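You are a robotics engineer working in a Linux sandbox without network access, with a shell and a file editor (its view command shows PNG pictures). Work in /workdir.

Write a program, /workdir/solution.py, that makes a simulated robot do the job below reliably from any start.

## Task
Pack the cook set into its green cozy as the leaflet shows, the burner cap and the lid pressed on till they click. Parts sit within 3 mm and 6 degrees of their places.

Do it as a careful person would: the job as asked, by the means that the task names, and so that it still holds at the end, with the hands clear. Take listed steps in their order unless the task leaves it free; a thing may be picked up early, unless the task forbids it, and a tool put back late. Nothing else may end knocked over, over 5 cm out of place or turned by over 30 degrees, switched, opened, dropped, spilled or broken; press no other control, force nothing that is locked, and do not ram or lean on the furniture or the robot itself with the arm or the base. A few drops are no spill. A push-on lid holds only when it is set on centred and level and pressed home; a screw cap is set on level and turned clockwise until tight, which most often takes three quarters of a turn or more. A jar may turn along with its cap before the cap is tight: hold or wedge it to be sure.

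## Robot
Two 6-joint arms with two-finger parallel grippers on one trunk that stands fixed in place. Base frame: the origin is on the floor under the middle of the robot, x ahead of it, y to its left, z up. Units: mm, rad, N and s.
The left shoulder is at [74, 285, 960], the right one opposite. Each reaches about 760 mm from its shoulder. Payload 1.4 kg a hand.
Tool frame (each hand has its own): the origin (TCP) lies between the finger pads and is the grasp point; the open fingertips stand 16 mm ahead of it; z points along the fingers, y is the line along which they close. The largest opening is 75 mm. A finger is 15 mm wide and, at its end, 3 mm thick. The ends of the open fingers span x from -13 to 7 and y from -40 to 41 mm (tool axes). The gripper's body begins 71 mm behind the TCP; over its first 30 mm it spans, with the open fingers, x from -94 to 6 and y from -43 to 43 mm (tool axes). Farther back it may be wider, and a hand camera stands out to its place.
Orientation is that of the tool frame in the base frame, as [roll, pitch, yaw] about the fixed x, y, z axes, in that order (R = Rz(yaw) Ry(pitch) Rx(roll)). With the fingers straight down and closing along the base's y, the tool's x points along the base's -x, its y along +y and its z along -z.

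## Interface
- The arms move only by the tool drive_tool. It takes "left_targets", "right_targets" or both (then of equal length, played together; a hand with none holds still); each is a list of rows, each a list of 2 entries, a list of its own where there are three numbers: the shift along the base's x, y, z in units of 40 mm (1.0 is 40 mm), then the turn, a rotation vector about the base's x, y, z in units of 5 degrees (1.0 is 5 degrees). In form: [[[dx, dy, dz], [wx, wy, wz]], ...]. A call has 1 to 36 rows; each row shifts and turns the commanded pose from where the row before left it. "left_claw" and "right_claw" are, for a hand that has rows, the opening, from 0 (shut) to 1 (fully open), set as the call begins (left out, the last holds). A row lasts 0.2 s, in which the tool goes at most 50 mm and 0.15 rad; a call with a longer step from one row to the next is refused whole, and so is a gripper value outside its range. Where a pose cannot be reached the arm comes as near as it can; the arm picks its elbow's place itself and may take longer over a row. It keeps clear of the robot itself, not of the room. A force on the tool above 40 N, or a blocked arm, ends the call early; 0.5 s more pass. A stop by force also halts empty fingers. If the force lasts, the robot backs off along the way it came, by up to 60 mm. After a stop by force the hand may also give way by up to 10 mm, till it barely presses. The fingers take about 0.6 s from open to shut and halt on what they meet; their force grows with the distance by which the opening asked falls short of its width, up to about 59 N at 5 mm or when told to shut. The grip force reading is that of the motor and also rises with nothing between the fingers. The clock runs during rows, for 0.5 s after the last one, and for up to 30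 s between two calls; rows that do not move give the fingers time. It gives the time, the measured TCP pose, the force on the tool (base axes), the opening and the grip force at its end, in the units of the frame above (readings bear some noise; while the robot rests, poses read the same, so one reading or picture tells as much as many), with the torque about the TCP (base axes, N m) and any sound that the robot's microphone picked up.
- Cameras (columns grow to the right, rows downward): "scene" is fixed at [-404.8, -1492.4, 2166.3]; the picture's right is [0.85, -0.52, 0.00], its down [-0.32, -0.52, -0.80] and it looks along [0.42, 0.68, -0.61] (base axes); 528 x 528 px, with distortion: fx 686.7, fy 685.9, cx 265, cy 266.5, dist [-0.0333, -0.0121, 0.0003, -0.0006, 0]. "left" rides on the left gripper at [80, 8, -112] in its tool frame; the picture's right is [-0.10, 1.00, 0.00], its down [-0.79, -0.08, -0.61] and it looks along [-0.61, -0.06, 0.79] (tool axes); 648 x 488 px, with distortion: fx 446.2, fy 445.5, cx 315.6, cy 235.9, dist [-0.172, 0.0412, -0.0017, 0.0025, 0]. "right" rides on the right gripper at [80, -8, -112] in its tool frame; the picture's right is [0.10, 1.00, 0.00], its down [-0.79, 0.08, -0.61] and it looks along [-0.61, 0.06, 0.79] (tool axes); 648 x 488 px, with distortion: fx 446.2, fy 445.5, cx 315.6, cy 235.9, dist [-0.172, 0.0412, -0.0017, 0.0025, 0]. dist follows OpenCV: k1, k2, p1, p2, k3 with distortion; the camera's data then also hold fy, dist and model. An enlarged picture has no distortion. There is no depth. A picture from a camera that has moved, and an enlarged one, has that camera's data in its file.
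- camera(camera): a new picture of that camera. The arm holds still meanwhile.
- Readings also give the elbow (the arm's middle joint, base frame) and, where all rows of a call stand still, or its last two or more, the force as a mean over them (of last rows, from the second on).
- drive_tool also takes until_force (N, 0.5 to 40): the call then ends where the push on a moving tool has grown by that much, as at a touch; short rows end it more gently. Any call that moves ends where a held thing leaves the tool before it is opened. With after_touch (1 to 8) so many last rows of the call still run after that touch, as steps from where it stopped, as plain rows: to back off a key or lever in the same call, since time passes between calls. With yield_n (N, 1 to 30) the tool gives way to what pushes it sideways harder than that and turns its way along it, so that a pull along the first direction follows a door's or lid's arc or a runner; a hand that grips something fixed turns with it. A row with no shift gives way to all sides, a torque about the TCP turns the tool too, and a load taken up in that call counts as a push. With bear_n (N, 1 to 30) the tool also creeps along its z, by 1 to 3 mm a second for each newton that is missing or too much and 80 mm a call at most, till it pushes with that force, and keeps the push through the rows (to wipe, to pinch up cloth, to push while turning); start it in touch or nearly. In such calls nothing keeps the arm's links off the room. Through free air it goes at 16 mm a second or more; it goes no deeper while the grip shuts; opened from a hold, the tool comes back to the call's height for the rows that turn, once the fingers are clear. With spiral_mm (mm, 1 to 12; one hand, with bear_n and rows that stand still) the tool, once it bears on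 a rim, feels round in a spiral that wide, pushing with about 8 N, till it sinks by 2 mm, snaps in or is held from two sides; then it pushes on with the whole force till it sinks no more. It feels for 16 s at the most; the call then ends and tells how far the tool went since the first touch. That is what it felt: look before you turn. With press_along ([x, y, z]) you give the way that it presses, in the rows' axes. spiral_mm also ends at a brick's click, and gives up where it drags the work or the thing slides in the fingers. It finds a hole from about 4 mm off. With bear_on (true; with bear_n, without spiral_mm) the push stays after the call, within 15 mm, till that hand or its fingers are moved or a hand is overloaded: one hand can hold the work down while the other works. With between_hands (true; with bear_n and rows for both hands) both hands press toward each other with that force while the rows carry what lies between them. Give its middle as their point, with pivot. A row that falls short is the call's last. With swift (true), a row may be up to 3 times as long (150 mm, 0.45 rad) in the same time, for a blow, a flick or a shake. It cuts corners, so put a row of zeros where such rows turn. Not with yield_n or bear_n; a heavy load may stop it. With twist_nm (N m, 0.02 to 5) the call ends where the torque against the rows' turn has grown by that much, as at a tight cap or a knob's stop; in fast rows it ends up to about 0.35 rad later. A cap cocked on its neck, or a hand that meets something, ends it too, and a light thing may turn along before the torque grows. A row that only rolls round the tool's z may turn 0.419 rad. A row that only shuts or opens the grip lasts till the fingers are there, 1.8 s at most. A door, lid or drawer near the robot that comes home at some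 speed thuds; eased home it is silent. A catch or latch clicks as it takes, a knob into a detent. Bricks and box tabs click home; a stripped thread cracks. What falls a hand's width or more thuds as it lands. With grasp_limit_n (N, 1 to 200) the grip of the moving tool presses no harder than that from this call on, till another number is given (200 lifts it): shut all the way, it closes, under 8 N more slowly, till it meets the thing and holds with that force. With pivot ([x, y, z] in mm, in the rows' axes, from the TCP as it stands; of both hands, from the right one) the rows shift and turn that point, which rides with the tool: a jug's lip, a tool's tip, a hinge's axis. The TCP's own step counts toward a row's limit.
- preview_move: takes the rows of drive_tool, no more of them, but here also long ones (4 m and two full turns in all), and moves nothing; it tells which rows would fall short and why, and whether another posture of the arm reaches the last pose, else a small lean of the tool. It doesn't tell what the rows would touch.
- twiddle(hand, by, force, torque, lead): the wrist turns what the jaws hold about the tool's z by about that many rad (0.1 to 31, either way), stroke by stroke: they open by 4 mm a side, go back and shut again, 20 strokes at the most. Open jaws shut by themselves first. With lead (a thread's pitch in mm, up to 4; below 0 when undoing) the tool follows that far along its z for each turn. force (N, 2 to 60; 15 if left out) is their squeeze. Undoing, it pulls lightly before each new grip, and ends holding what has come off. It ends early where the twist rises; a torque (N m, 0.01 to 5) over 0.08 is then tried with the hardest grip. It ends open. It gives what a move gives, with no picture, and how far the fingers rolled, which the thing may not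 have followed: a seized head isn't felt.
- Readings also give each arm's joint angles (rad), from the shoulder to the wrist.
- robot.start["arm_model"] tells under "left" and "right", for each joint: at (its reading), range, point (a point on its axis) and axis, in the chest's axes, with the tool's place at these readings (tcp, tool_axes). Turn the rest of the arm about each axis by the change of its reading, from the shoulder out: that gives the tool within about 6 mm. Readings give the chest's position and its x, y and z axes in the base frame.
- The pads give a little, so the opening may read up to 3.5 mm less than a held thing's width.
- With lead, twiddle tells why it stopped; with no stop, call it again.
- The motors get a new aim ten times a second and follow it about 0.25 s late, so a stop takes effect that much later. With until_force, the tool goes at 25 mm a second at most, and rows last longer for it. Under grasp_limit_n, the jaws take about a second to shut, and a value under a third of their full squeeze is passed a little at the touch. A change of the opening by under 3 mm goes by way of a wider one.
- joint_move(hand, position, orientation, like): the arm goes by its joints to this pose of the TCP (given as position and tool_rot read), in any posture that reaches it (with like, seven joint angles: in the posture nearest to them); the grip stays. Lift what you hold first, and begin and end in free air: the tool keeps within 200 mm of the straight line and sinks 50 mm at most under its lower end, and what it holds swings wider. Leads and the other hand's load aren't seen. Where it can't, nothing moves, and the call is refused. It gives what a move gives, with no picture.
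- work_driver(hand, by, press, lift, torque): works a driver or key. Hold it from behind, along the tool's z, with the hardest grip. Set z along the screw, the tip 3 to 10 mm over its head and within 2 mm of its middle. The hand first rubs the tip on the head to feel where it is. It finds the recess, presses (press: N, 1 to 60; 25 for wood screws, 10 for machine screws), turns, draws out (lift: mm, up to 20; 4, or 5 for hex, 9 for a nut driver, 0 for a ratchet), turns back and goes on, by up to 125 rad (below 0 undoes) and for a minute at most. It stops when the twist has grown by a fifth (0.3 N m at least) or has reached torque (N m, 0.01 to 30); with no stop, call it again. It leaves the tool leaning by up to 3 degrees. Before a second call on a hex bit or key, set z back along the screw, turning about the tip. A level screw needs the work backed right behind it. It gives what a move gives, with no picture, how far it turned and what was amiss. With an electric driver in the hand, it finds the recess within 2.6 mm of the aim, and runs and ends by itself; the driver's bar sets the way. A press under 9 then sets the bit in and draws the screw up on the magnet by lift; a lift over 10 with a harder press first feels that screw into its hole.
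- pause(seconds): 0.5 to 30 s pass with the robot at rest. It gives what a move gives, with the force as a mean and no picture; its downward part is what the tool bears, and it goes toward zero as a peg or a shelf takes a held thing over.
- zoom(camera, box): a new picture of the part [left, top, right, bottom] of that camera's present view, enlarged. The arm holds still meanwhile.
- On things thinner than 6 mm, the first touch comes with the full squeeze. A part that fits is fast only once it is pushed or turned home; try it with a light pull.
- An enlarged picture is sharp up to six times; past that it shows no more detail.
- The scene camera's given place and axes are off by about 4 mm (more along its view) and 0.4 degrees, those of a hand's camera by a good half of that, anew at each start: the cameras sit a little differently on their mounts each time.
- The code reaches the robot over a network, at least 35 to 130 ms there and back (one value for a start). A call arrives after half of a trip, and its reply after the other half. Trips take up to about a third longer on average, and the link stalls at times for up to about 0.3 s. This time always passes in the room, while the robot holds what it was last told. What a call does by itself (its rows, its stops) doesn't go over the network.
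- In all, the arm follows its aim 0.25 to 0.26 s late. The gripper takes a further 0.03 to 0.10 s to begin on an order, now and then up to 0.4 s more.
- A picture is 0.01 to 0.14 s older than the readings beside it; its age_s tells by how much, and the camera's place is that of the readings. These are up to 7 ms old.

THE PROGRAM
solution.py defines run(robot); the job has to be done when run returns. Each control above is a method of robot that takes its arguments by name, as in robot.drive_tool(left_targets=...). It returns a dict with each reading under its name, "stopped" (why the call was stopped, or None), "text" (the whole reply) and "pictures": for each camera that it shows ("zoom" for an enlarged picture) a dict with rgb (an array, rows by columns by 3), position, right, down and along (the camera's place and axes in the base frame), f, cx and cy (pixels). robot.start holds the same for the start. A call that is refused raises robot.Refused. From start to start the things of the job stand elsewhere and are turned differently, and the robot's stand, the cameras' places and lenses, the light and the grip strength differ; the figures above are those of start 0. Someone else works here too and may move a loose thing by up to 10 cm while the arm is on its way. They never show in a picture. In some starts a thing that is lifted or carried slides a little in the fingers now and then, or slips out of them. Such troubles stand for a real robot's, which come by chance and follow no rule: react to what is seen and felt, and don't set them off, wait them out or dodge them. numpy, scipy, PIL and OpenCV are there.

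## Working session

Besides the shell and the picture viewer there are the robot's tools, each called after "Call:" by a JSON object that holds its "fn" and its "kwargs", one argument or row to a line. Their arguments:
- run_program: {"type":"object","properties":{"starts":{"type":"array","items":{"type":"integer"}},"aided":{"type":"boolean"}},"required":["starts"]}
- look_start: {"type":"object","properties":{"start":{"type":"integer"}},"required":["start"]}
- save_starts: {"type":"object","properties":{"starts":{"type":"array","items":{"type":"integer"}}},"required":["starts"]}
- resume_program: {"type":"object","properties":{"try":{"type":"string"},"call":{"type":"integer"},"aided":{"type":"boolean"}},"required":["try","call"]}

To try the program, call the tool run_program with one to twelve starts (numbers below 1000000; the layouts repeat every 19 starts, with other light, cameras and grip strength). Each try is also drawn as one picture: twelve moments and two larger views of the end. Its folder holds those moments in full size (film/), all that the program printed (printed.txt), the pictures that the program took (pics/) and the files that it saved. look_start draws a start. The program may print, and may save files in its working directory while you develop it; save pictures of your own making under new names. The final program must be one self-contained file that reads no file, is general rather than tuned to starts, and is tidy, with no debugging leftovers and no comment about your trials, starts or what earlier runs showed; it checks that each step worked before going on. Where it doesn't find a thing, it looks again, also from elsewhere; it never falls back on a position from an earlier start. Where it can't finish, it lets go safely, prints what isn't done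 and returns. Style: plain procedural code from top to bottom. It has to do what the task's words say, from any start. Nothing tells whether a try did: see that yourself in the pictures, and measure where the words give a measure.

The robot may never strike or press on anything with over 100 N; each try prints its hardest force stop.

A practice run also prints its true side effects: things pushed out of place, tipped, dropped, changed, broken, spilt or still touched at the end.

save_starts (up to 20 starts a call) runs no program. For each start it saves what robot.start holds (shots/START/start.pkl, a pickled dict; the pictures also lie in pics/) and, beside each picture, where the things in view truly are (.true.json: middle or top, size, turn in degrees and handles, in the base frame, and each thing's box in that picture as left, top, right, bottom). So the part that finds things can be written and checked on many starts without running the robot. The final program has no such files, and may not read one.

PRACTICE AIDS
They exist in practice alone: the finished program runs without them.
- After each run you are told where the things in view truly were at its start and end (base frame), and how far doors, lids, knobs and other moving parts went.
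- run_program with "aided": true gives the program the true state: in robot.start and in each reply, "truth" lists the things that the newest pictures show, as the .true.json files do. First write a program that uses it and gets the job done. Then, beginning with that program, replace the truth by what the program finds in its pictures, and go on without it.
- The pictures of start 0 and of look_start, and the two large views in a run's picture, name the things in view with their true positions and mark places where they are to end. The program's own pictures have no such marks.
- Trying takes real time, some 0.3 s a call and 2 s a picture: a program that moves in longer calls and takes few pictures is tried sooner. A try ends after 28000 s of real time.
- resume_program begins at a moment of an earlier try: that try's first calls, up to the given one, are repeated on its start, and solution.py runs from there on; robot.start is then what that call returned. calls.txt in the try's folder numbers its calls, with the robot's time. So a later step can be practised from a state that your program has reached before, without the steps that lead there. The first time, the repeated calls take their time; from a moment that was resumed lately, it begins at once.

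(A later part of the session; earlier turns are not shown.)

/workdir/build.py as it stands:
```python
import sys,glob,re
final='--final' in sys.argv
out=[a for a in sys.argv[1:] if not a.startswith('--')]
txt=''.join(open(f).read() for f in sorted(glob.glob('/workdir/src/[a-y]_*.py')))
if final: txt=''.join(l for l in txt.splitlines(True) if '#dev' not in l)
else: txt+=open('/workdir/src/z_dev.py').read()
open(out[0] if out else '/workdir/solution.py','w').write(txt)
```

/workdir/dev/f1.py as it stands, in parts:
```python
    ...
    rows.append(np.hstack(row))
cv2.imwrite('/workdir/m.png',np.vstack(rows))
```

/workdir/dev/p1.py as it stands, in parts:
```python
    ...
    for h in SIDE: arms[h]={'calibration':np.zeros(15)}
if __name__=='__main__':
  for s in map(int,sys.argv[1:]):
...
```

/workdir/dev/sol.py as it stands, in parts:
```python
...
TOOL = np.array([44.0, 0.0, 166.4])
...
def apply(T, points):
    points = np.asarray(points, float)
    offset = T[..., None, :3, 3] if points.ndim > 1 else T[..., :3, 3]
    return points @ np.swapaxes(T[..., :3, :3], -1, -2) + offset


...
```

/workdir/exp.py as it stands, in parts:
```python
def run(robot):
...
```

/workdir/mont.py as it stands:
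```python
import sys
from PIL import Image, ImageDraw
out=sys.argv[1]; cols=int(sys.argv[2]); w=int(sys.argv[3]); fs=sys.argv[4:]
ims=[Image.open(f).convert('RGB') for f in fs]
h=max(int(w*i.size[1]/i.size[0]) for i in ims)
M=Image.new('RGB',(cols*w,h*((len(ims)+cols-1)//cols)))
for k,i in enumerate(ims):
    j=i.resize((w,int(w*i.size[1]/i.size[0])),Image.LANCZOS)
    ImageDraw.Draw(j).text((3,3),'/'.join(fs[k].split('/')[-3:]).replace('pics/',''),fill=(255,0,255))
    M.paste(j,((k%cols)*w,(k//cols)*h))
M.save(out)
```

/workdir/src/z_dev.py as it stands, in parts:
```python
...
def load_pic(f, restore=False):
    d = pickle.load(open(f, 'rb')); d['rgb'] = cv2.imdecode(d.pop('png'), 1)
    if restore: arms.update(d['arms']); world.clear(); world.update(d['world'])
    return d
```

Call:
{"fn": "run_program", "kwargs": {
  "starts": [0,2,5,7,9,11,14,16,17,18],
  "aided": true
}}

```text
start 0: the program ran to its end; ended at 114 s after 78 calls; force stops 0; side effects: none; picture: runs/010_start0/film.png
truly, at the start (base frame, mm): wide camp pot middle [474.0, 205.0, 782.0], turned -90.0 degrees; orange caddy middle [411.0, -207.0, 775.0], turned 88.0 degrees; brass spirit burner middle [531.0, -277.0, 768.0], turned -41.0 degrees; small fuel flask middle [414.0, 47.0, 774.0], turned 64.0 degrees; blue fuel measure middle [453.0, -325.0, 770.0], turned 58.0 degrees; yellow match case middle [354.0, -107.0, 751.0], turned -90.0 degrees; black burner cap middle [747.0, -238.0, 747.0], turned 26.0 degrees; wide camp pot lid middle [565.0, 413.0, 761.0], turned -24.0 degrees; cook set board middle [529.0, 30.0, 744.0], turned -90.0 degrees; green pot cozy middle [554.0, 30.0, 767.0], turned -90.0 degrees
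truly, at the end (base frame, mm): wide camp pot middle [474.0, 205.0, 782.0], turned -90.0 degrees; orange caddy middle [411.0, -207.0, 775.0], turned 88.0 degrees; brass spirit burner middle [531.0, -277.0, 768.0], turned -41.0 degrees; small fuel flask middle [414.0, 47.0, 774.0], turned 64.0 degrees; blue fuel measure middle [453.0, -325.0, 770.0], turned 58.0 degrees; yellow match case middle [354.0, -107.0, 751.0], turned -90.0 degrees; black burner cap middle [747.0, -238.0, 747.0], turned 26.0 degrees; wide camp pot lid middle [565.0, 413.0, 761.0], turned -24.0 degrees; cook set board middle [529.0, 30.0, 744.0], turned -90.0 degrees; green pot cozy middle [554.0, 30.0, 767.0], turned -90.0 degrees; teal pack towel middle [565.0, -712.0, 761.0]

start 2: the program ran to its end; ended at 116 s after 78 calls; force stops 0; side effects: none; picture: runs/010_start2/film.png
truly, at the start (base frame, mm): wide camp pot middle [399.0, 297.0, 782.0], turned -46.0 degrees; orange caddy middle [421.0, -86.0, 775.0], turned 10.0 degrees; brass spirit burner middle [364.0, 42.0, 768.0], turned -59.0 degrees; small fuel flask middle [660.0, -176.0, 765.0], turned 125.0 degrees; blue fuel measure middle [349.0, -223.0, 770.0], turned 108.0 degrees; yellow match case middle [361.0, -272.0, 774.0], turned -51.0 degrees; black burner cap middle [542.0, -94.0, 756.0], turned 167.0 degrees; wide camp pot lid middle [608.0, 421.0, 760.0], turned 103.0 degrees; cook set board middle [479.0, 80.0, 744.0], turned -90.0 degrees; green pot cozy middle [504.0, 80.0, 767.0], turned -90.0 degrees
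truly, at the end (base frame, mm): wide camp pot middle [399.0, 297.0, 782.0], turned -46.0 degrees; orange caddy middle [421.0, -86.0, 775.0], turned 10.0 degrees; brass spirit burner middle [364.0, 42.0, 768.0], turned -59.0 degrees; small fuel flask middle [660.0, -176.0, 765.0], turned 125.0 degrees; blue fuel measure middle [349.0, -223.0, 770.0], turned 108.0 degrees; yellow match case middle [361.0, -272.0, 774.0], turned -51.0 degrees; black burner cap middle [542.0, -94.0, 756.0], turned 167.0 degrees; wide camp pot lid middle [608.0, 421.0, 760.0], turned 103.0 degrees; cook set board middle [479.0, 80.0, 744.0], turned -90.0 degrees; green pot cozy middle [504.0, 80.0, 767.0], turned -90.0 degrees; teal pack towel middle [515.0, -662.0, 761.0]

start 5: the program ran to its end; ended at 122 s after 79 calls; force stops 0; side effects: none; picture: runs/010_start5/film.png
truly, at the start (base frame, mm): wide camp pot middle [368.0, 202.0, 782.0], turned -78.0 degrees; orange caddy middle [354.0, -340.0, 775.0], turned 90.0 degrees; brass spirit burner middle [645.0, -228.0, 764.0], turned 172.0 degrees; small fuel flask middle [588.0, -312.0, 774.0], turned -39.0 degrees; blue fuel measure middle [299.0, -276.0, 753.0], turned -79.0 degrees; yellow match case middle [370.0, -17.0, 774.0], turned 92.0 degrees; black burner cap middle [507.0, -313.0, 756.0], turned -168.0 degrees; wide camp pot lid middle [602.0, 352.0, 761.0], turned -58.0 degrees; cook set board middle [479.0, 30.0, 744.0], turned -90.0 degrees; green pot cozy middle [504.0, 30.0, 767.0], turned -90.0 degrees
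truly, at the end (base frame, mm): wide camp pot middle [368.0, 202.0, 782.0], turned -78.0 degrees; orange caddy middle [354.0, -340.0, 775.0], turned 90.0 degrees; brass spirit burner middle [645.0, -228.0, 764.0], turned 172.0 degrees; small fuel flask middle [588.0, -312.0, 774.0], turned -39.0 degrees; blue fuel measure middle [299.0, -276.0, 753.0], turned -79.0 degrees; yellow match case middle [370.0, -17.0, 774.0], turned 92.0 degrees; black burner cap middle [507.0, -313.0, 756.0], turned -168.0 degrees; wide camp pot lid middle [602.0, 352.0, 761.0], turned -58.0 degrees; cook set board middle [479.0, 30.0, 744.0], turned -90.0 degrees; green pot cozy middle [504.0, 30.0, 767.0], turned -90.0 degrees; teal pack towel middle [515.0, -712.0, 761.0]

start 7: the program ran to its end; ended at 113 s after 78 calls; force stops 0; side effects: none; picture: runs/010_start7/film.png
truly, at the start (base frame, mm): wide camp pot middle [474.0, 255.0, 782.0], turned -90.0 degrees; orange caddy middle [484.0, -100.0, 775.0], turned -90.0 degrees; brass spirit burner middle [458.0, -287.0, 768.0], turned 135.0 degrees; small fuel flask middle [629.0, -207.0, 774.0], turned -73.0 degrees; blue fuel measure middle [345.0, 29.0, 753.0], turned 88.0 degrees; yellow match case middle [559.0, -203.0, 774.0], turned -13.0 degrees; black burner cap middle [565.0, -303.0, 755.0], turned 96.0 degrees; wide camp pot lid middle [659.0, 430.0, 759.0], turned -120.0 degrees; cook set board middle [529.0, 80.0, 744.0], turned -90.0 degrees; green pot cozy middle [554.0, 80.0, 767.0], turned -90.0 degrees; teal pack towel middle [565.0, -662.0, 761.0]
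truly, at the end (base frame, mm): wide camp pot middle [474.0, 255.0, 782.0], turned -90.0 degrees; orange caddy middle [484.0, -100.0, 775.0], turned -90.0 degrees; brass spirit burner middle [458.0, -287.0, 768.0], turned 135.0 degrees; small fuel flask middle [629.0, -207.0, 774.0], turned -73.0 degrees; blue fuel measure middle [345.0, 29.0, 753.0], turned 88.0 degrees; yellow match case middle [559.0, -203.0, 774.0], turned -13.0 degrees; black burner cap middle [565.0, -303.0, 755.0], turned 96.0 degrees; wide camp pot lid middle [659.0, 430.0, 759.0], turned -120.0 degrees; teal pack towel middle [565.0, -662.0, 761.0]; green pot cozy middle [554.0, 80.0, 767.0], turned -90.0 degrees; cook set board middle [529.0, 80.0, 744.0], turned -90.0 degrees

start 9: the program ran to its end; ended at 109 s after 80 calls; force stops 0; side effects: none; picture: runs/010_start9/film.png
truly, at the start (base frame, mm): wide camp pot middle [374.0, 105.0, 782.0], turned -90.0 degrees; orange caddy middle [407.0, -251.0, 775.0], turned -19.0 degrees; brass spirit burner middle [516.0, -469.0, 764.0], turned -78.0 degrees; small fuel flask middle [368.0, -373.0, 774.0], turned -90.0 degrees; blue fuel measure middle [324.0, -445.0, 770.0], turned -173.0 degrees; yellow match case middle [548.0, -328.0, 774.0], turned 174.0 degrees; black burner cap middle [262.0, -290.0, 752.0], turned 98.0 degrees; wide camp pot lid middle [473.0, 291.0, 761.0], turned 75.0 degrees; cook set board middle [429.0, -70.0, 744.0], turned -90.0 degrees; green pot cozy middle [454.0, -70.0, 767.0], turned -90.0 degrees
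truly, at the end (base frame, mm): wide camp pot middle [374.0, 105.0, 782.0], turned -90.0 degrees; orange caddy middle [407.0, -251.0, 775.0], turned -19.0 degrees; brass spirit burner middle [516.0, -469.0, 764.0], turned -78.0 degrees; small fuel flask middle [368.0, -373.0, 774.0], turned -90.0 degrees; blue fuel measure middle [324.0, -445.0, 770.0], turned -173.0 degrees; yellow match case middle [548.0, -328.0, 774.0], turned 174.0 degrees; black burner cap middle [262.0, -290.0, 752.0], turned 98.0 degrees; wide camp pot lid middle [473.0, 291.0, 761.0], turned 75.0 degrees; teal pack towel middle [465.0, -812.0, 761.0]; cook set leaflet middle [702.0, -173.0, 873.0], turned -91.0 degrees; green pot cozy middle [454.0, -70.0, 767.0], turned -90.0 degrees; cook set board middle [429.0, -70.0, 744.0], turned -90.0 degrees

start 11: the program ran to its end; ended at 117 s after 80 calls; force stops 0; side effects: none; picture: runs/010_start11/film.png
truly, at the start (base frame, mm): wide camp pot middle [331.0, 192.0, 782.0], turned 176.0 degrees; orange caddy middle [384.0, -200.0, 775.0], turned -90.0 degrees; brass spirit burner middle [522.0, 121.0, 768.0], turned -179.0 degrees; small fuel flask middle [485.0, -457.0, 756.0], turned 175.0 degrees; blue fuel measure middle [536.0, -207.0, 770.0], turned 103.0 degrees; yellow match case middle [435.0, -428.0, 751.0], turned -170.0 degrees; black burner cap middle [569.0, -346.0, 756.0], turned -115.0 degrees; wide camp pot lid middle [577.0, 294.0, 761.0], turned -10.0 degrees; cook set board middle [429.0, -20.0, 744.0], turned -90.0 degrees; green pot cozy middle [454.0, -20.0, 767.0], turned -90.0 degrees; teal pack towel middle [465.0, -762.0, 761.0]
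truly, at the end (base frame, mm): wide camp pot middle [331.0, 192.0, 782.0], turned 176.0 degrees; orange caddy middle [384.0, -200.0, 775.0], turned -90.0 degrees; brass spirit burner middle [522.0, 121.0, 768.0], turned -179.0 degrees; small fuel flask middle [485.0, -457.0, 756.0], turned 175.0 degrees; blue fuel measure middle [536.0, -207.0, 770.0], turned 103.0 degrees; yellow match case middle [435.0, -428.0, 751.0], turned -170.0 degrees; black burner cap middle [569.0, -346.0, 756.0], turned -115.0 degrees; wide camp pot lid middle [577.0, 294.0, 761.0], turned -10.0 degrees; teal pack towel middle [465.0, -762.0, 761.0]; green pot cozy middle [454.0, -20.0, 767.0], turned -90.0 degrees; cook set board middle [429.0, -20.0, 744.0], turned -90.0 degrees; cook set leaflet middle [699.0, -59.0, 873.0], turned -88.0 degrees

start 14: the program ran to its end; ended at 114 s after 80 calls; force stops 0; side effects: none; picture: runs/010_start14/film.png
truly, at the start (base frame, mm): wide camp pot middle [374.0, 155.0, 782.0], turned -90.0 degrees; orange caddy middle [384.0, -200.0, 775.0], turned -90.0 degrees; brass spirit burner middle [505.0, 134.0, 768.0], turned -155.0 degrees; small fuel flask middle [354.0, -454.0, 756.0], turned -1.0 degrees; blue fuel measure middle [359.0, -347.0, 770.0], turned -82.0 degrees; yellow match case middle [516.0, -367.0, 774.0], turned -128.0 degrees; black burner cap middle [288.0, -326.0, 756.0], turned 47.0 degrees; wide camp pot lid middle [550.0, 335.0, 759.0], turned -101.0 degrees; green pot cozy middle [454.0, -20.0, 767.0], turned -90.0 degrees; cook set board middle [429.0, -20.0, 744.0], turned -90.0 degrees; cook set leaflet middle [720.0, -48.0, 873.0], turned -94.0 degrees
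truly, at the end (base frame, mm): wide camp pot middle [374.0, 155.0, 782.0], turned -90.0 degrees; orange caddy middle [384.0, -200.0, 775.0], turned -90.0 degrees; brass spirit burner middle [505.0, 134.0, 768.0], turned -155.0 degrees; small fuel flask middle [354.0, -454.0, 756.0], turned -1.0 degrees; blue fuel measure middle [359.0, -347.0, 770.0], turned -82.0 degrees; yellow match case middle [516.0, -367.0, 774.0], turned -128.0 degrees; black burner cap middle [288.0, -326.0, 756.0], turned 47.0 degrees; wide camp pot lid middle [550.0, 335.0, 759.0], turned -101.0 degrees; teal pack towel middle [465.0, -762.0, 761.0]; cook set board middle [429.0, -20.0, 744.0], turned -90.0 degrees; green pot cozy middle [454.0, -20.0, 767.0], turned -90.0 degrees

start 16: the program ran to its end; ended at 118 s after 80 calls; force stops 0; side effects: none; picture: runs/010_start16/film.png
truly, at the start (base frame, mm): wide camp pot middle [424.0, 105.0, 782.0], turned -90.0 degrees; orange caddy middle [501.0, -472.0, 773.0], turned -89.0 degrees; brass spirit burner middle [460.0, -232.0, 768.0], turned -64.0 degrees; small fuel flask middle [331.0, -411.0, 774.0], turned -156.0 degrees; blue fuel measure middle [299.0, -153.0, 761.0], turned 20.0 degrees; yellow match case middle [394.0, -298.0, 774.0], turned 81.0 degrees; black burner cap middle [545.0, -319.0, 756.0], turned 87.0 degrees; wide camp pot lid middle [497.0, 277.0, 761.0], turned -81.0 degrees; cook set board middle [479.0, -70.0, 744.0], turned -90.0 degrees; green pot cozy middle [504.0, -70.0, 767.0], turned -90.0 degrees
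truly, at the end (base frame, mm): wide camp pot middle [424.0, 105.0, 782.0], turned -90.0 degrees; orange caddy middle [501.0, -472.0, 773.0], turned -89.0 degrees; brass spirit burner middle [460.0, -232.0, 768.0], turned -64.0 degrees; small fuel flask middle [331.0, -411.0, 774.0], turned -156.0 degrees; blue fuel measure middle [299.0, -153.0, 761.0], turned 20.0 degrees; yellow match case middle [394.0, -298.0, 774.0], turned 81.0 degrees; black burner cap middle [545.0, -319.0, 756.0], turned 87.0 degrees; teal pack towel middle [515.0, -812.0, 761.0]; green pot cozy middle [504.0, -70.0, 767.0], turned -90.0 degrees; cook set board middle [479.0, -70.0, 744.0], turned -90.0 degrees

start 17: the program ran to its end; ended at 115 s after 78 calls; force stops 0; side effects: none; picture: runs/010_start17/film.png
truly, at the start (base frame, mm): wide camp pot middle [361.0, 293.0, 782.0], turned -2.0 degrees; orange caddy middle [334.0, -34.0, 775.0], turned 85.0 degrees; brass spirit burner middle [516.0, -176.0, 768.0], turned -12.0 degrees; small fuel flask middle [327.0, 91.0, 774.0], turned -40.0 degrees; blue fuel measure middle [340.0, -153.0, 770.0], turned -173.0 degrees; yellow match case middle [434.0, -295.0, 765.0], turned 64.0 degrees; black burner cap middle [275.0, -167.0, 755.0], turned -69.0 degrees; wide camp pot lid middle [437.0, 493.0, 761.0], turned -10.0 degrees; cook set board middle [429.0, 130.0, 744.0], turned -90.0 degrees; green pot cozy middle [454.0, 130.0, 767.0], turned -90.0 degrees
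truly, at the end (base frame, mm): wide camp pot middle [361.0, 293.0, 782.0], turned -2.0 degrees; orange caddy middle [334.0, -34.0, 775.0], turned 85.0 degrees; brass spirit burner middle [516.0, -176.0, 768.0], turned -12.0 degrees; small fuel flask middle [327.0, 91.0, 774.0], turned -40.0 degrees; blue fuel measure middle [340.0, -153.0, 770.0], turned -173.0 degrees; yellow match case middle [434.0, -295.0, 765.0], turned 64.0 degrees; black burner cap middle [275.0, -167.0, 755.0], turned -69.0 degrees; wide camp pot lid middle [437.0, 493.0, 761.0], turned -10.0 degrees; teal pack towel middle [465.0, -612.0, 761.0]; green pot cozy middle [454.0, 130.0, 767.0], turned -90.0 degrees; cook set board middle [429.0, 130.0, 744.0], turned -90.0 degrees

start 18: the program ran to its end; ended at 111 s after 78 calls; force stops 0; side effects: none; picture: runs/010_start18/film.png
truly, at the start (base frame, mm): wide camp pot middle [404.0, 336.0, 782.0], turned -133.0 degrees; orange caddy middle [645.0, -206.0, 775.0], turned 21.0 degrees; brass spirit burner middle [587.0, 276.0, 768.0], turned 178.0 degrees; small fuel flask middle [500.0, -241.0, 774.0], turned 2.0 degrees; blue fuel measure middle [389.0, 12.0, 770.0], turned 24.0 degrees; yellow match case middle [342.0, -183.0, 751.0], turned 84.0 degrees; black burner cap middle [441.0, -267.0, 752.0], turned -98.0 degrees; wide camp pot lid middle [687.0, 462.0, 759.0], turned -164.0 degrees; cook set board middle [529.0, 130.0, 744.0], turned -90.0 degrees; green pot cozy middle [554.0, 130.0, 767.0], turned -90.0 degrees
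truly, at the end (base frame, mm): wide camp pot middle [404.0, 336.0, 782.0], turned -133.0 degrees; orange caddy middle [645.0, -206.0, 775.0], turned 21.0 degrees; brass spirit burner middle [587.0, 276.0, 768.0], turned 178.0 degrees; small fuel flask middle [500.0, -241.0, 774.0], turned 2.0 degrees; blue fuel measure middle [389.0, 12.0, 770.0], turned 24.0 degrees; yellow match case middle [342.0, -183.0, 751.0], turned 84.0 degrees; black burner cap middle [441.0, -267.0, 752.0], turned -98.0 degrees; wide camp pot lid middle [687.0, 462.0, 759.0], turned -164.0 degrees; teal pack towel middle [565.0, -612.0, 761.0]; cook set board middle [529.0, 130.0, 744.0], turned -90.0 degrees; green pot cozy middle [554.0, 130.0, 767.0], turned -90.0 degrees
```

```bash
cd /workdir
cat runs/010_start0/log.txt; grep -h -E "unseen|None|REPLY|route" runs/010*/log.txt | head; cat > dev/show.py <<'E'
import sys,pickle,cv2,numpy as np
def sheet(ims,cols,w,out='/workdir/m.png'):
    ims=[cv2.resize(i,(w,w*i.shape[0]//i.shape[1]),interpolation=cv2.INTER_AREA) for i in ims]; ims+=[ims[0]*0]*(-len(ims)%cols)
    cv2.imwrite(out,np.vstack([np.hstack(ims[k:k+cols]) for k in range(0,len(ims),cols)]))
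if __name__=='__main__':
    ims=[]
    for f in sys.argv[3:]:
        d=pickle.load(open(f,'rb')); im=cv2.imdecode(d['png'],1)[...,::-1].copy(); cv2.putText(im,f.split('runs/')[-1],(4,20),0,.7,(255,0,255),2); ims.append(im)
    sheet(ims,int(sys.argv[1]),int(sys.argv[2]))
E
python3 dev/show.py 5 330 runs/010_start0/p/0{01..14}.pkl runs/010_start0/p/01{6,8}.pkl runs/010_start0/p/02{2,4,6,8}.pkl
```

```text
    0 left 360 40 [269.4 142.3 977.5] 170.00 1.19
    8 left 580 60 [495.1 115.6 928.9] 170.00 3.04
   12 left 620 340 [483.6 348.3 977.5] 170.00 2.28
   16 left 360 350 [292.3 337.7 943.7] 180.00 1.34
   19 right 360 40 [269.6 -141.7 977.5] 170.00 1.18
   22 REPLY left None {'the left forearm leant on something, up to 5 N': ''}
   27 REPLY right None {'the left forearm leant on something, up to 5 N': ''}
   28 REPLY right None {'the left forearm leant on something, up to 5 N': ''}
   28 right 580 60 [495.4 -115.2 928.8] 170.00 3.07
   31 REPLY right None {'the left forearm leant on something, up to 5 N': ''}
   32 REPLY right None {'the left forearm leant on something, up to 5 N': ''}
   32 right 620 340 [484.2 -348.0 977.5] 170.00 2.30
   35 REPLY right None {'the left forearm leant on something, up to 5 N': ''}
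   36 REPLY right None {'the left forearm leant on something, up to 5 N': ''}
   36 right 360 350 [292.8 -337.7 943.6] 180.00 1.34
   39 REPLY right None {'the left forearm leant on something, up to 6 N': ''}
   39 REPLY right None {'the left forearm leant on something, up to 5 N': ''}
   39 right [480.7 27.8 870.8] 160.00 5.93
   44 REPLY right None {'the left forearm leant on something, up to 5 N': ''}
   45 REPLY right None {'the left forearm leant on something, up to 5 N': ''}
   45 right [477.0 -17.0 856.5] 150.00 0.41
   48 REPLY right None {'the left forearm leant on something, up to 5 N': ''}
   48 REPLY right None {'the left forearm leant on something, up to 5 N': ''}
   48 right [519.3 -34.5 870.8] 160.00 5.82
   51 REPLY right None {'the left forearm leant on something, up to 5 N': ''}
   52 REPLY right None {'the left forearm leant on something, up to 5 N': ''}
   52 left [537.0 101.8 870.8] 160.00 5.22
   58 REPLY right None {'the left forearm leant on something, up to 5 N': ''}
   64 REPLY left None {'the left forearm leant on something, up to 11 N': ''}
   65 left [491.2 68.7 870.8] 160.00 0.44
   69 left [551.8 62.1 890.2] 150.00 5.03
   80 lid left
   84 pot left
   88 flask left
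   91 match case left
   98 REPLY left None {'the left forearm leant on something, up to 7 N': ''}
  102 REPLY right None {'the left forearm leant on something, up to 5 N': ''}
  102 REPLY right None {'the left forearm leant on something, up to 5 N': ''}
  102 caddy right
  106 REPLY right None {'the left forearm leant on something, up to 5 N': ''}
  107 REPLY right None {'the left forearm leant on something, up to 5 N': ''}
  107 cap right
  110 REPLY right None {'the left forearm leant on something, up to 6 N': ''}
  110 REPLY right None {'the left forearm leant on something, up to 5 N': ''}
  110 burner right
  113 REPLY right None {'the left forearm leant on something, up to 6 N': ''}
  114 REPLY right None {'the left forearm leant on something, up to 5 N': ''}
  114 measure right
   22 REPLY left None {'the left forearm leant on something, up to 5 N': ''}
   27 REPLY right None {'the left forearm leant on something, up to 5 N': ''}
   28 REPLY right None {'the left forearm leant on something, up to 5 N': ''}
   31 REPLY right None {'the left forearm leant on something, up to 5 N': ''}
   32 REPLY right None {'the left forearm leant on something, up to 5 N': ''}
   35 REPLY right None {'the left forearm leant on something, up to 5 N': ''}
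   36 REPLY right None {'the left forearm leant on something, up to 5 N': ''}
   39 REPLY right None {'the left forearm leant on something, up to 6 N': ''}
   39 REPLY right None {'the left forearm leant on something, up to 5 N': ''}
   44 REPLY right None {'the left forearm leant on something, up to 5 N': ''}
```

View /workdir/m.png

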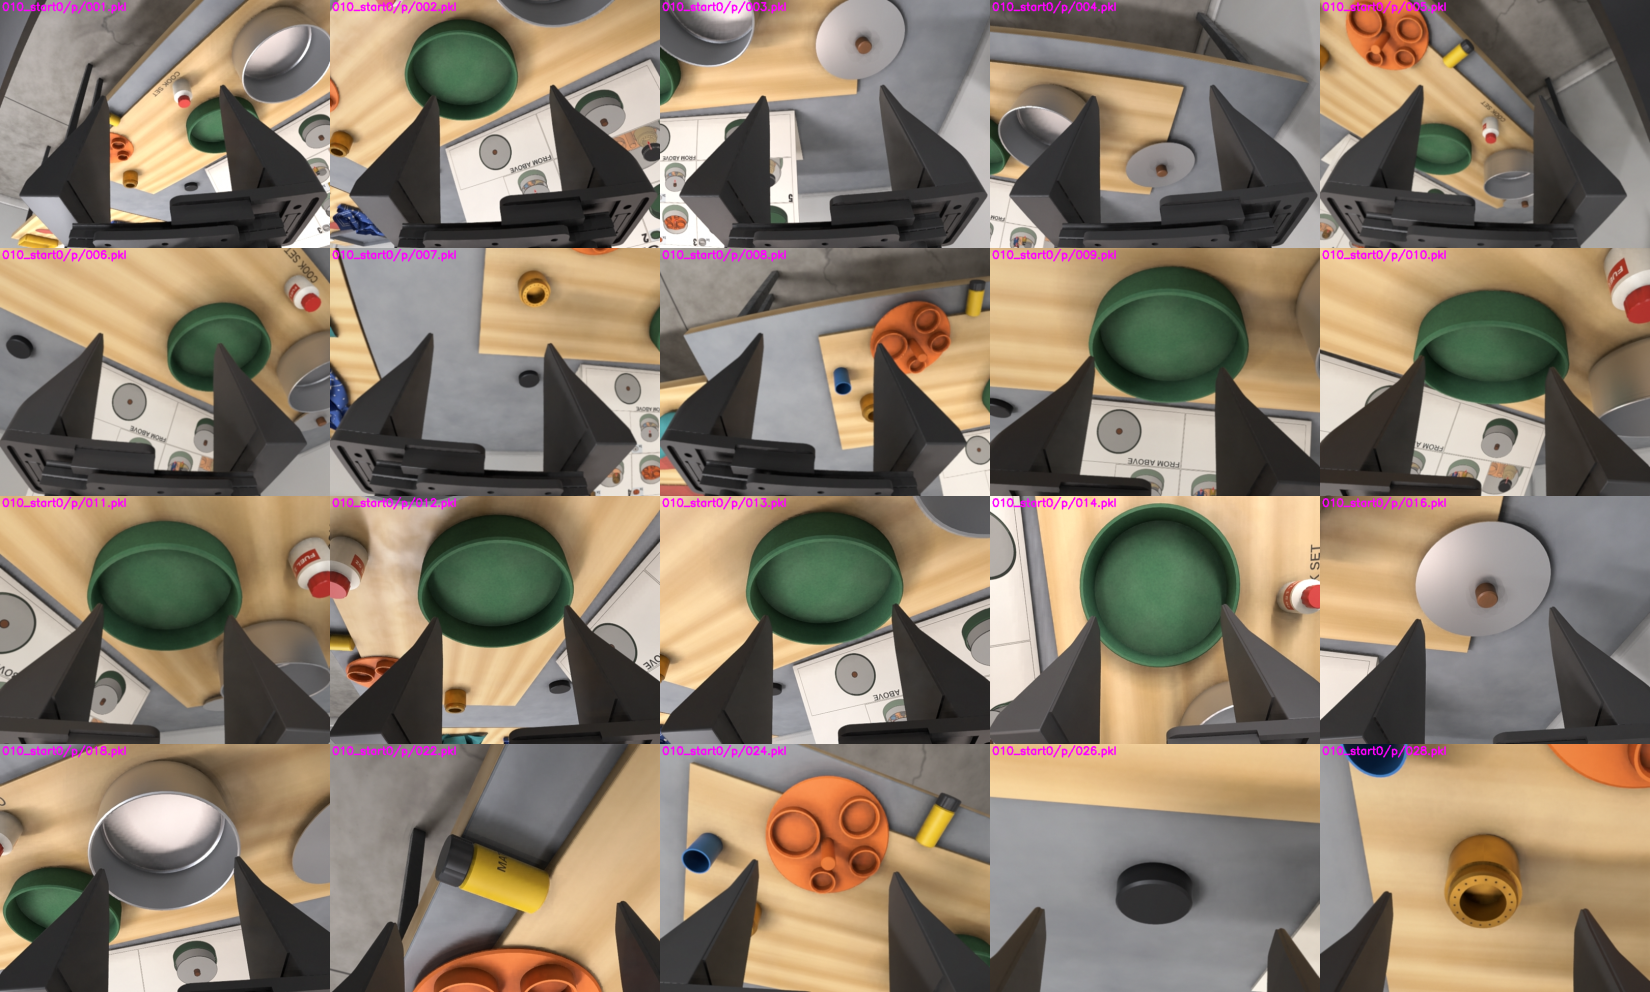

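```bash
cd /workdir && grep -c leant runs/010*/log.txt runs/009*/log.txt; grep -h leant runs/010*/log.txt | sed 's/.*{//' | cut -c1-30 | sort | uniq -c; ls runs/010_start0/film; python3 mont.py m.png 3 528 $(ls runs/010_start0/film/* | sed -n '4p;6p') shots/{3,5,7,18}/pics/000_scene.png
```

```text
runs/010_start0/log.txt:26
runs/010_start11/log.txt:4
runs/010_start14/log.txt:5
runs/010_start16/log.txt:12
runs/010_start17/log.txt:0
runs/010_start18/log.txt:0
runs/010_start2/log.txt:0
runs/010_start5/log.txt:0
runs/010_start7/log.txt:0
runs/010_start9/log.txt:32
runs/009_start2/log.txt:0
runs/009_start4/log.txt:0
runs/009_start6/log.txt:72
     79 'the left forearm leant on som
00_0s.png
01_7s.png
02_22s.png
03_28s.png
04_44s.png
05_51s.png
06_64s.png
07_74s.png
08_87s.png
09_98s.png
10_113s.png
11_114s.png
```

View /workdir/m.png

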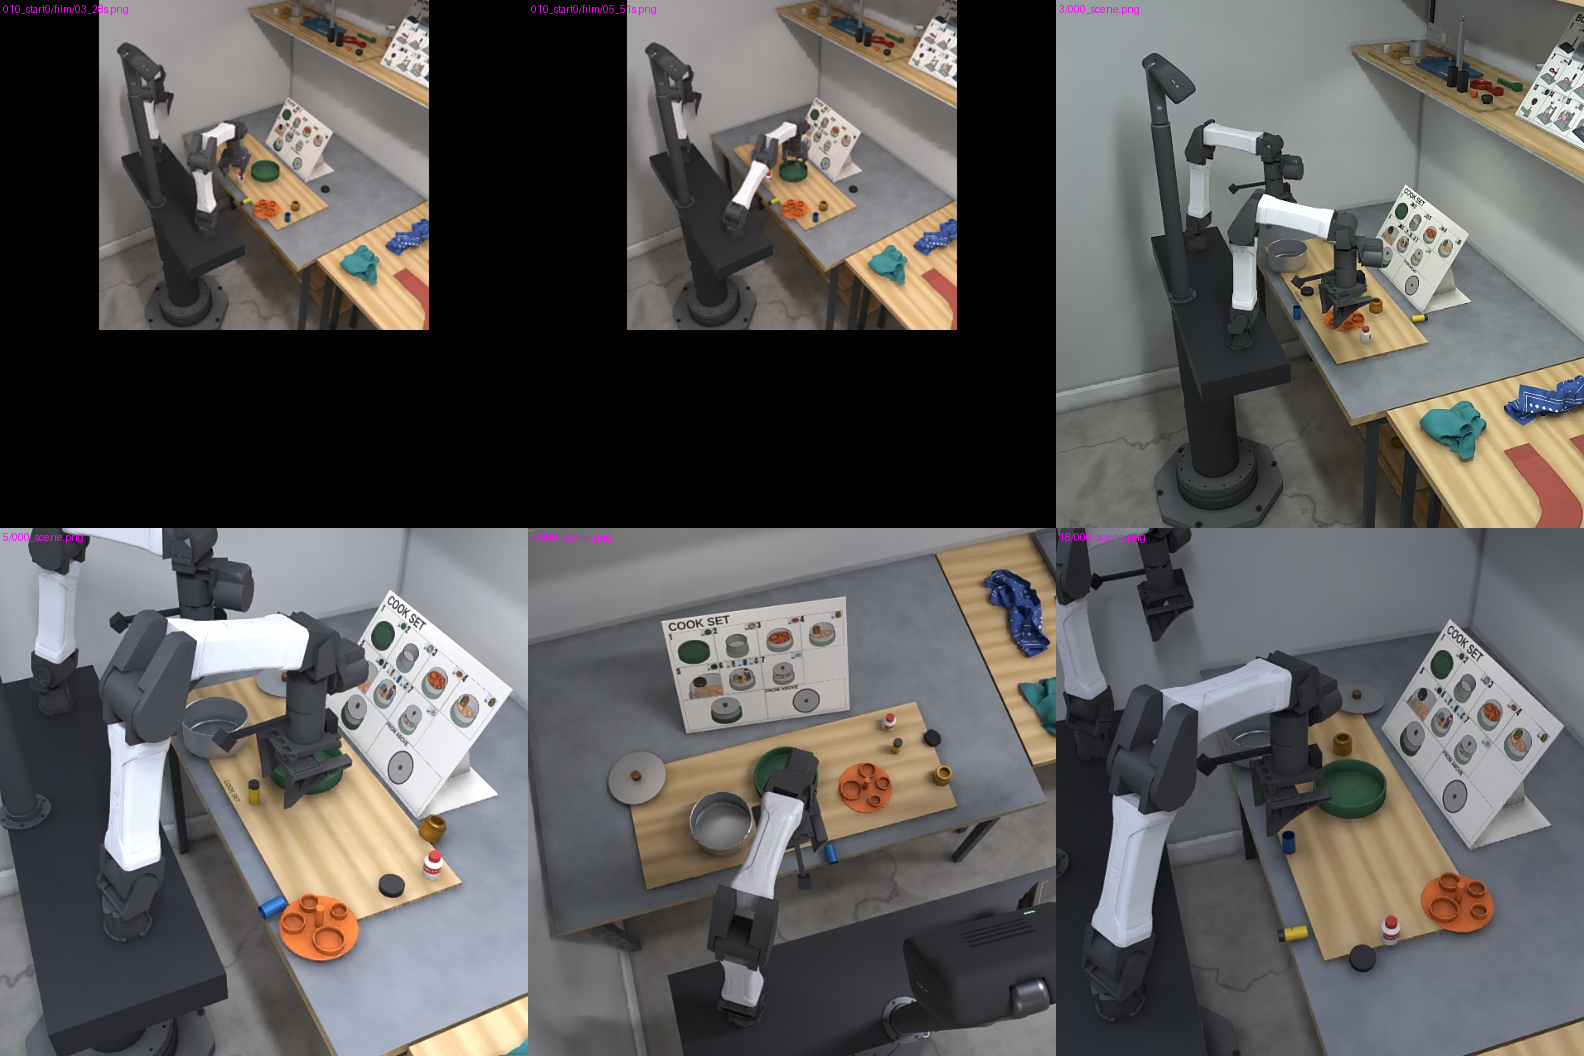

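```bash
cd /workdir && python3 build.py dev/sol.py && cd dev && cat > t.py <<'E'
from sol import *
import glob
np.set_printoptions(precision=1,suppress=True,linewidth=200)
for s in(0,5,9,11,14,16,2):
    d=load_pic(f'../runs/010_start{s}/p/007.pkl'); a=d['arms']['left']; w=load_pic(f'../runs/010_start{s}/p/020.pkl')['world']
    print(s,'board y',w['board'][1,3],(a['read']-a['command'])[:3,3],'wrist',apply(a['read'],-TOOL))
E
python3 t.py; grep -h leant ../runs/010_start{9,16}/log.txt | sed -n '1,3p;33,35p'
```

```text
0 board y 30.0 [ 2.5 -6.8  0.9] wrist [ 219.1  557.4 1150.5]
5 board y 30.0 [ 1.3 -3.9  0.2] wrist [ 216.5  559.8 1150. ]
9 board y -70.0 [ 1.3 -1.1 -0.2] wrist [ 296.6  468.9 1136.9]
11 board y -20.0 [ 1.6  0.7 -0.5] wrist [ 259.3  505.  1145.8]
14 board y -20.0 [ 0.7  0.2 -0.4] wrist [ 257.2  506.4 1147. ]
16 board y -70.0 [ 0.6 -0.3 -0.2] wrist [ 292.7  469.3 1138.8]
2 board y 80.0 [ 0.5 -0.8  0.2] wrist [ 214.9  561.7 1150.2]
   21 REPLY left stopped in row 8 (left hand): the arm was blocked (forearm on something outside); the commanded pose is now the measured one {'the left forearm leant on something, up to 32 N': '', 'stops so far': 1, 'stopped in row 8 (left hand)': 'the arm was blocked (forearm on something outside); the commanded pose is now the measured one'}
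   22 REPLY left stopped in row 5 (left hand): the arm was blocked (forearm on something outside); the commanded pose is now the measured one {'the left forearm leant on something, up to 45 N': '', 'hardest press of base, trunk or arm so far': '44 N', 'stops so far': 2, 'stopped in row 5 (left hand)': 'the arm was blocked (forearm on something outside); the commanded pose is now the measured one'}
   27 REPLY right None {'the left forearm leant on something, up to 8 N': '', 'hardest press of base, trunk or arm so far': '44 N', 'stops so far': 2}
   22 REPLY left stopped in row 8 (left hand): the arm was blocked (forearm on something outside); the commanded pose is now the measured one {'the left forearm leant on something, up to 17 N': '', 'stops so far': 1, 'stopped in row 8 (left hand)': 'the arm was blocked (forearm on something outside); the commanded pose is now the measured one'}
   24 REPLY left stopped in row 5 (left hand): the arm was blocked (forearm on something outside); the commanded pose is now the measured one {'the left forearm leant on something, up to 45 N': '', 'hardest press of base, trunk or arm so far': '44 N', 'stops so far': 2, 'stopped in row 5 (left hand)': 'the arm was blocked (forearm on something outside); the commanded pose is now the measured one'}
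   28 REPLY right None {'the left forearm leant on something, up to 4 N': '', 'hardest press of base, trunk or arm so far': '44 N', 'stops so far': 2}
```

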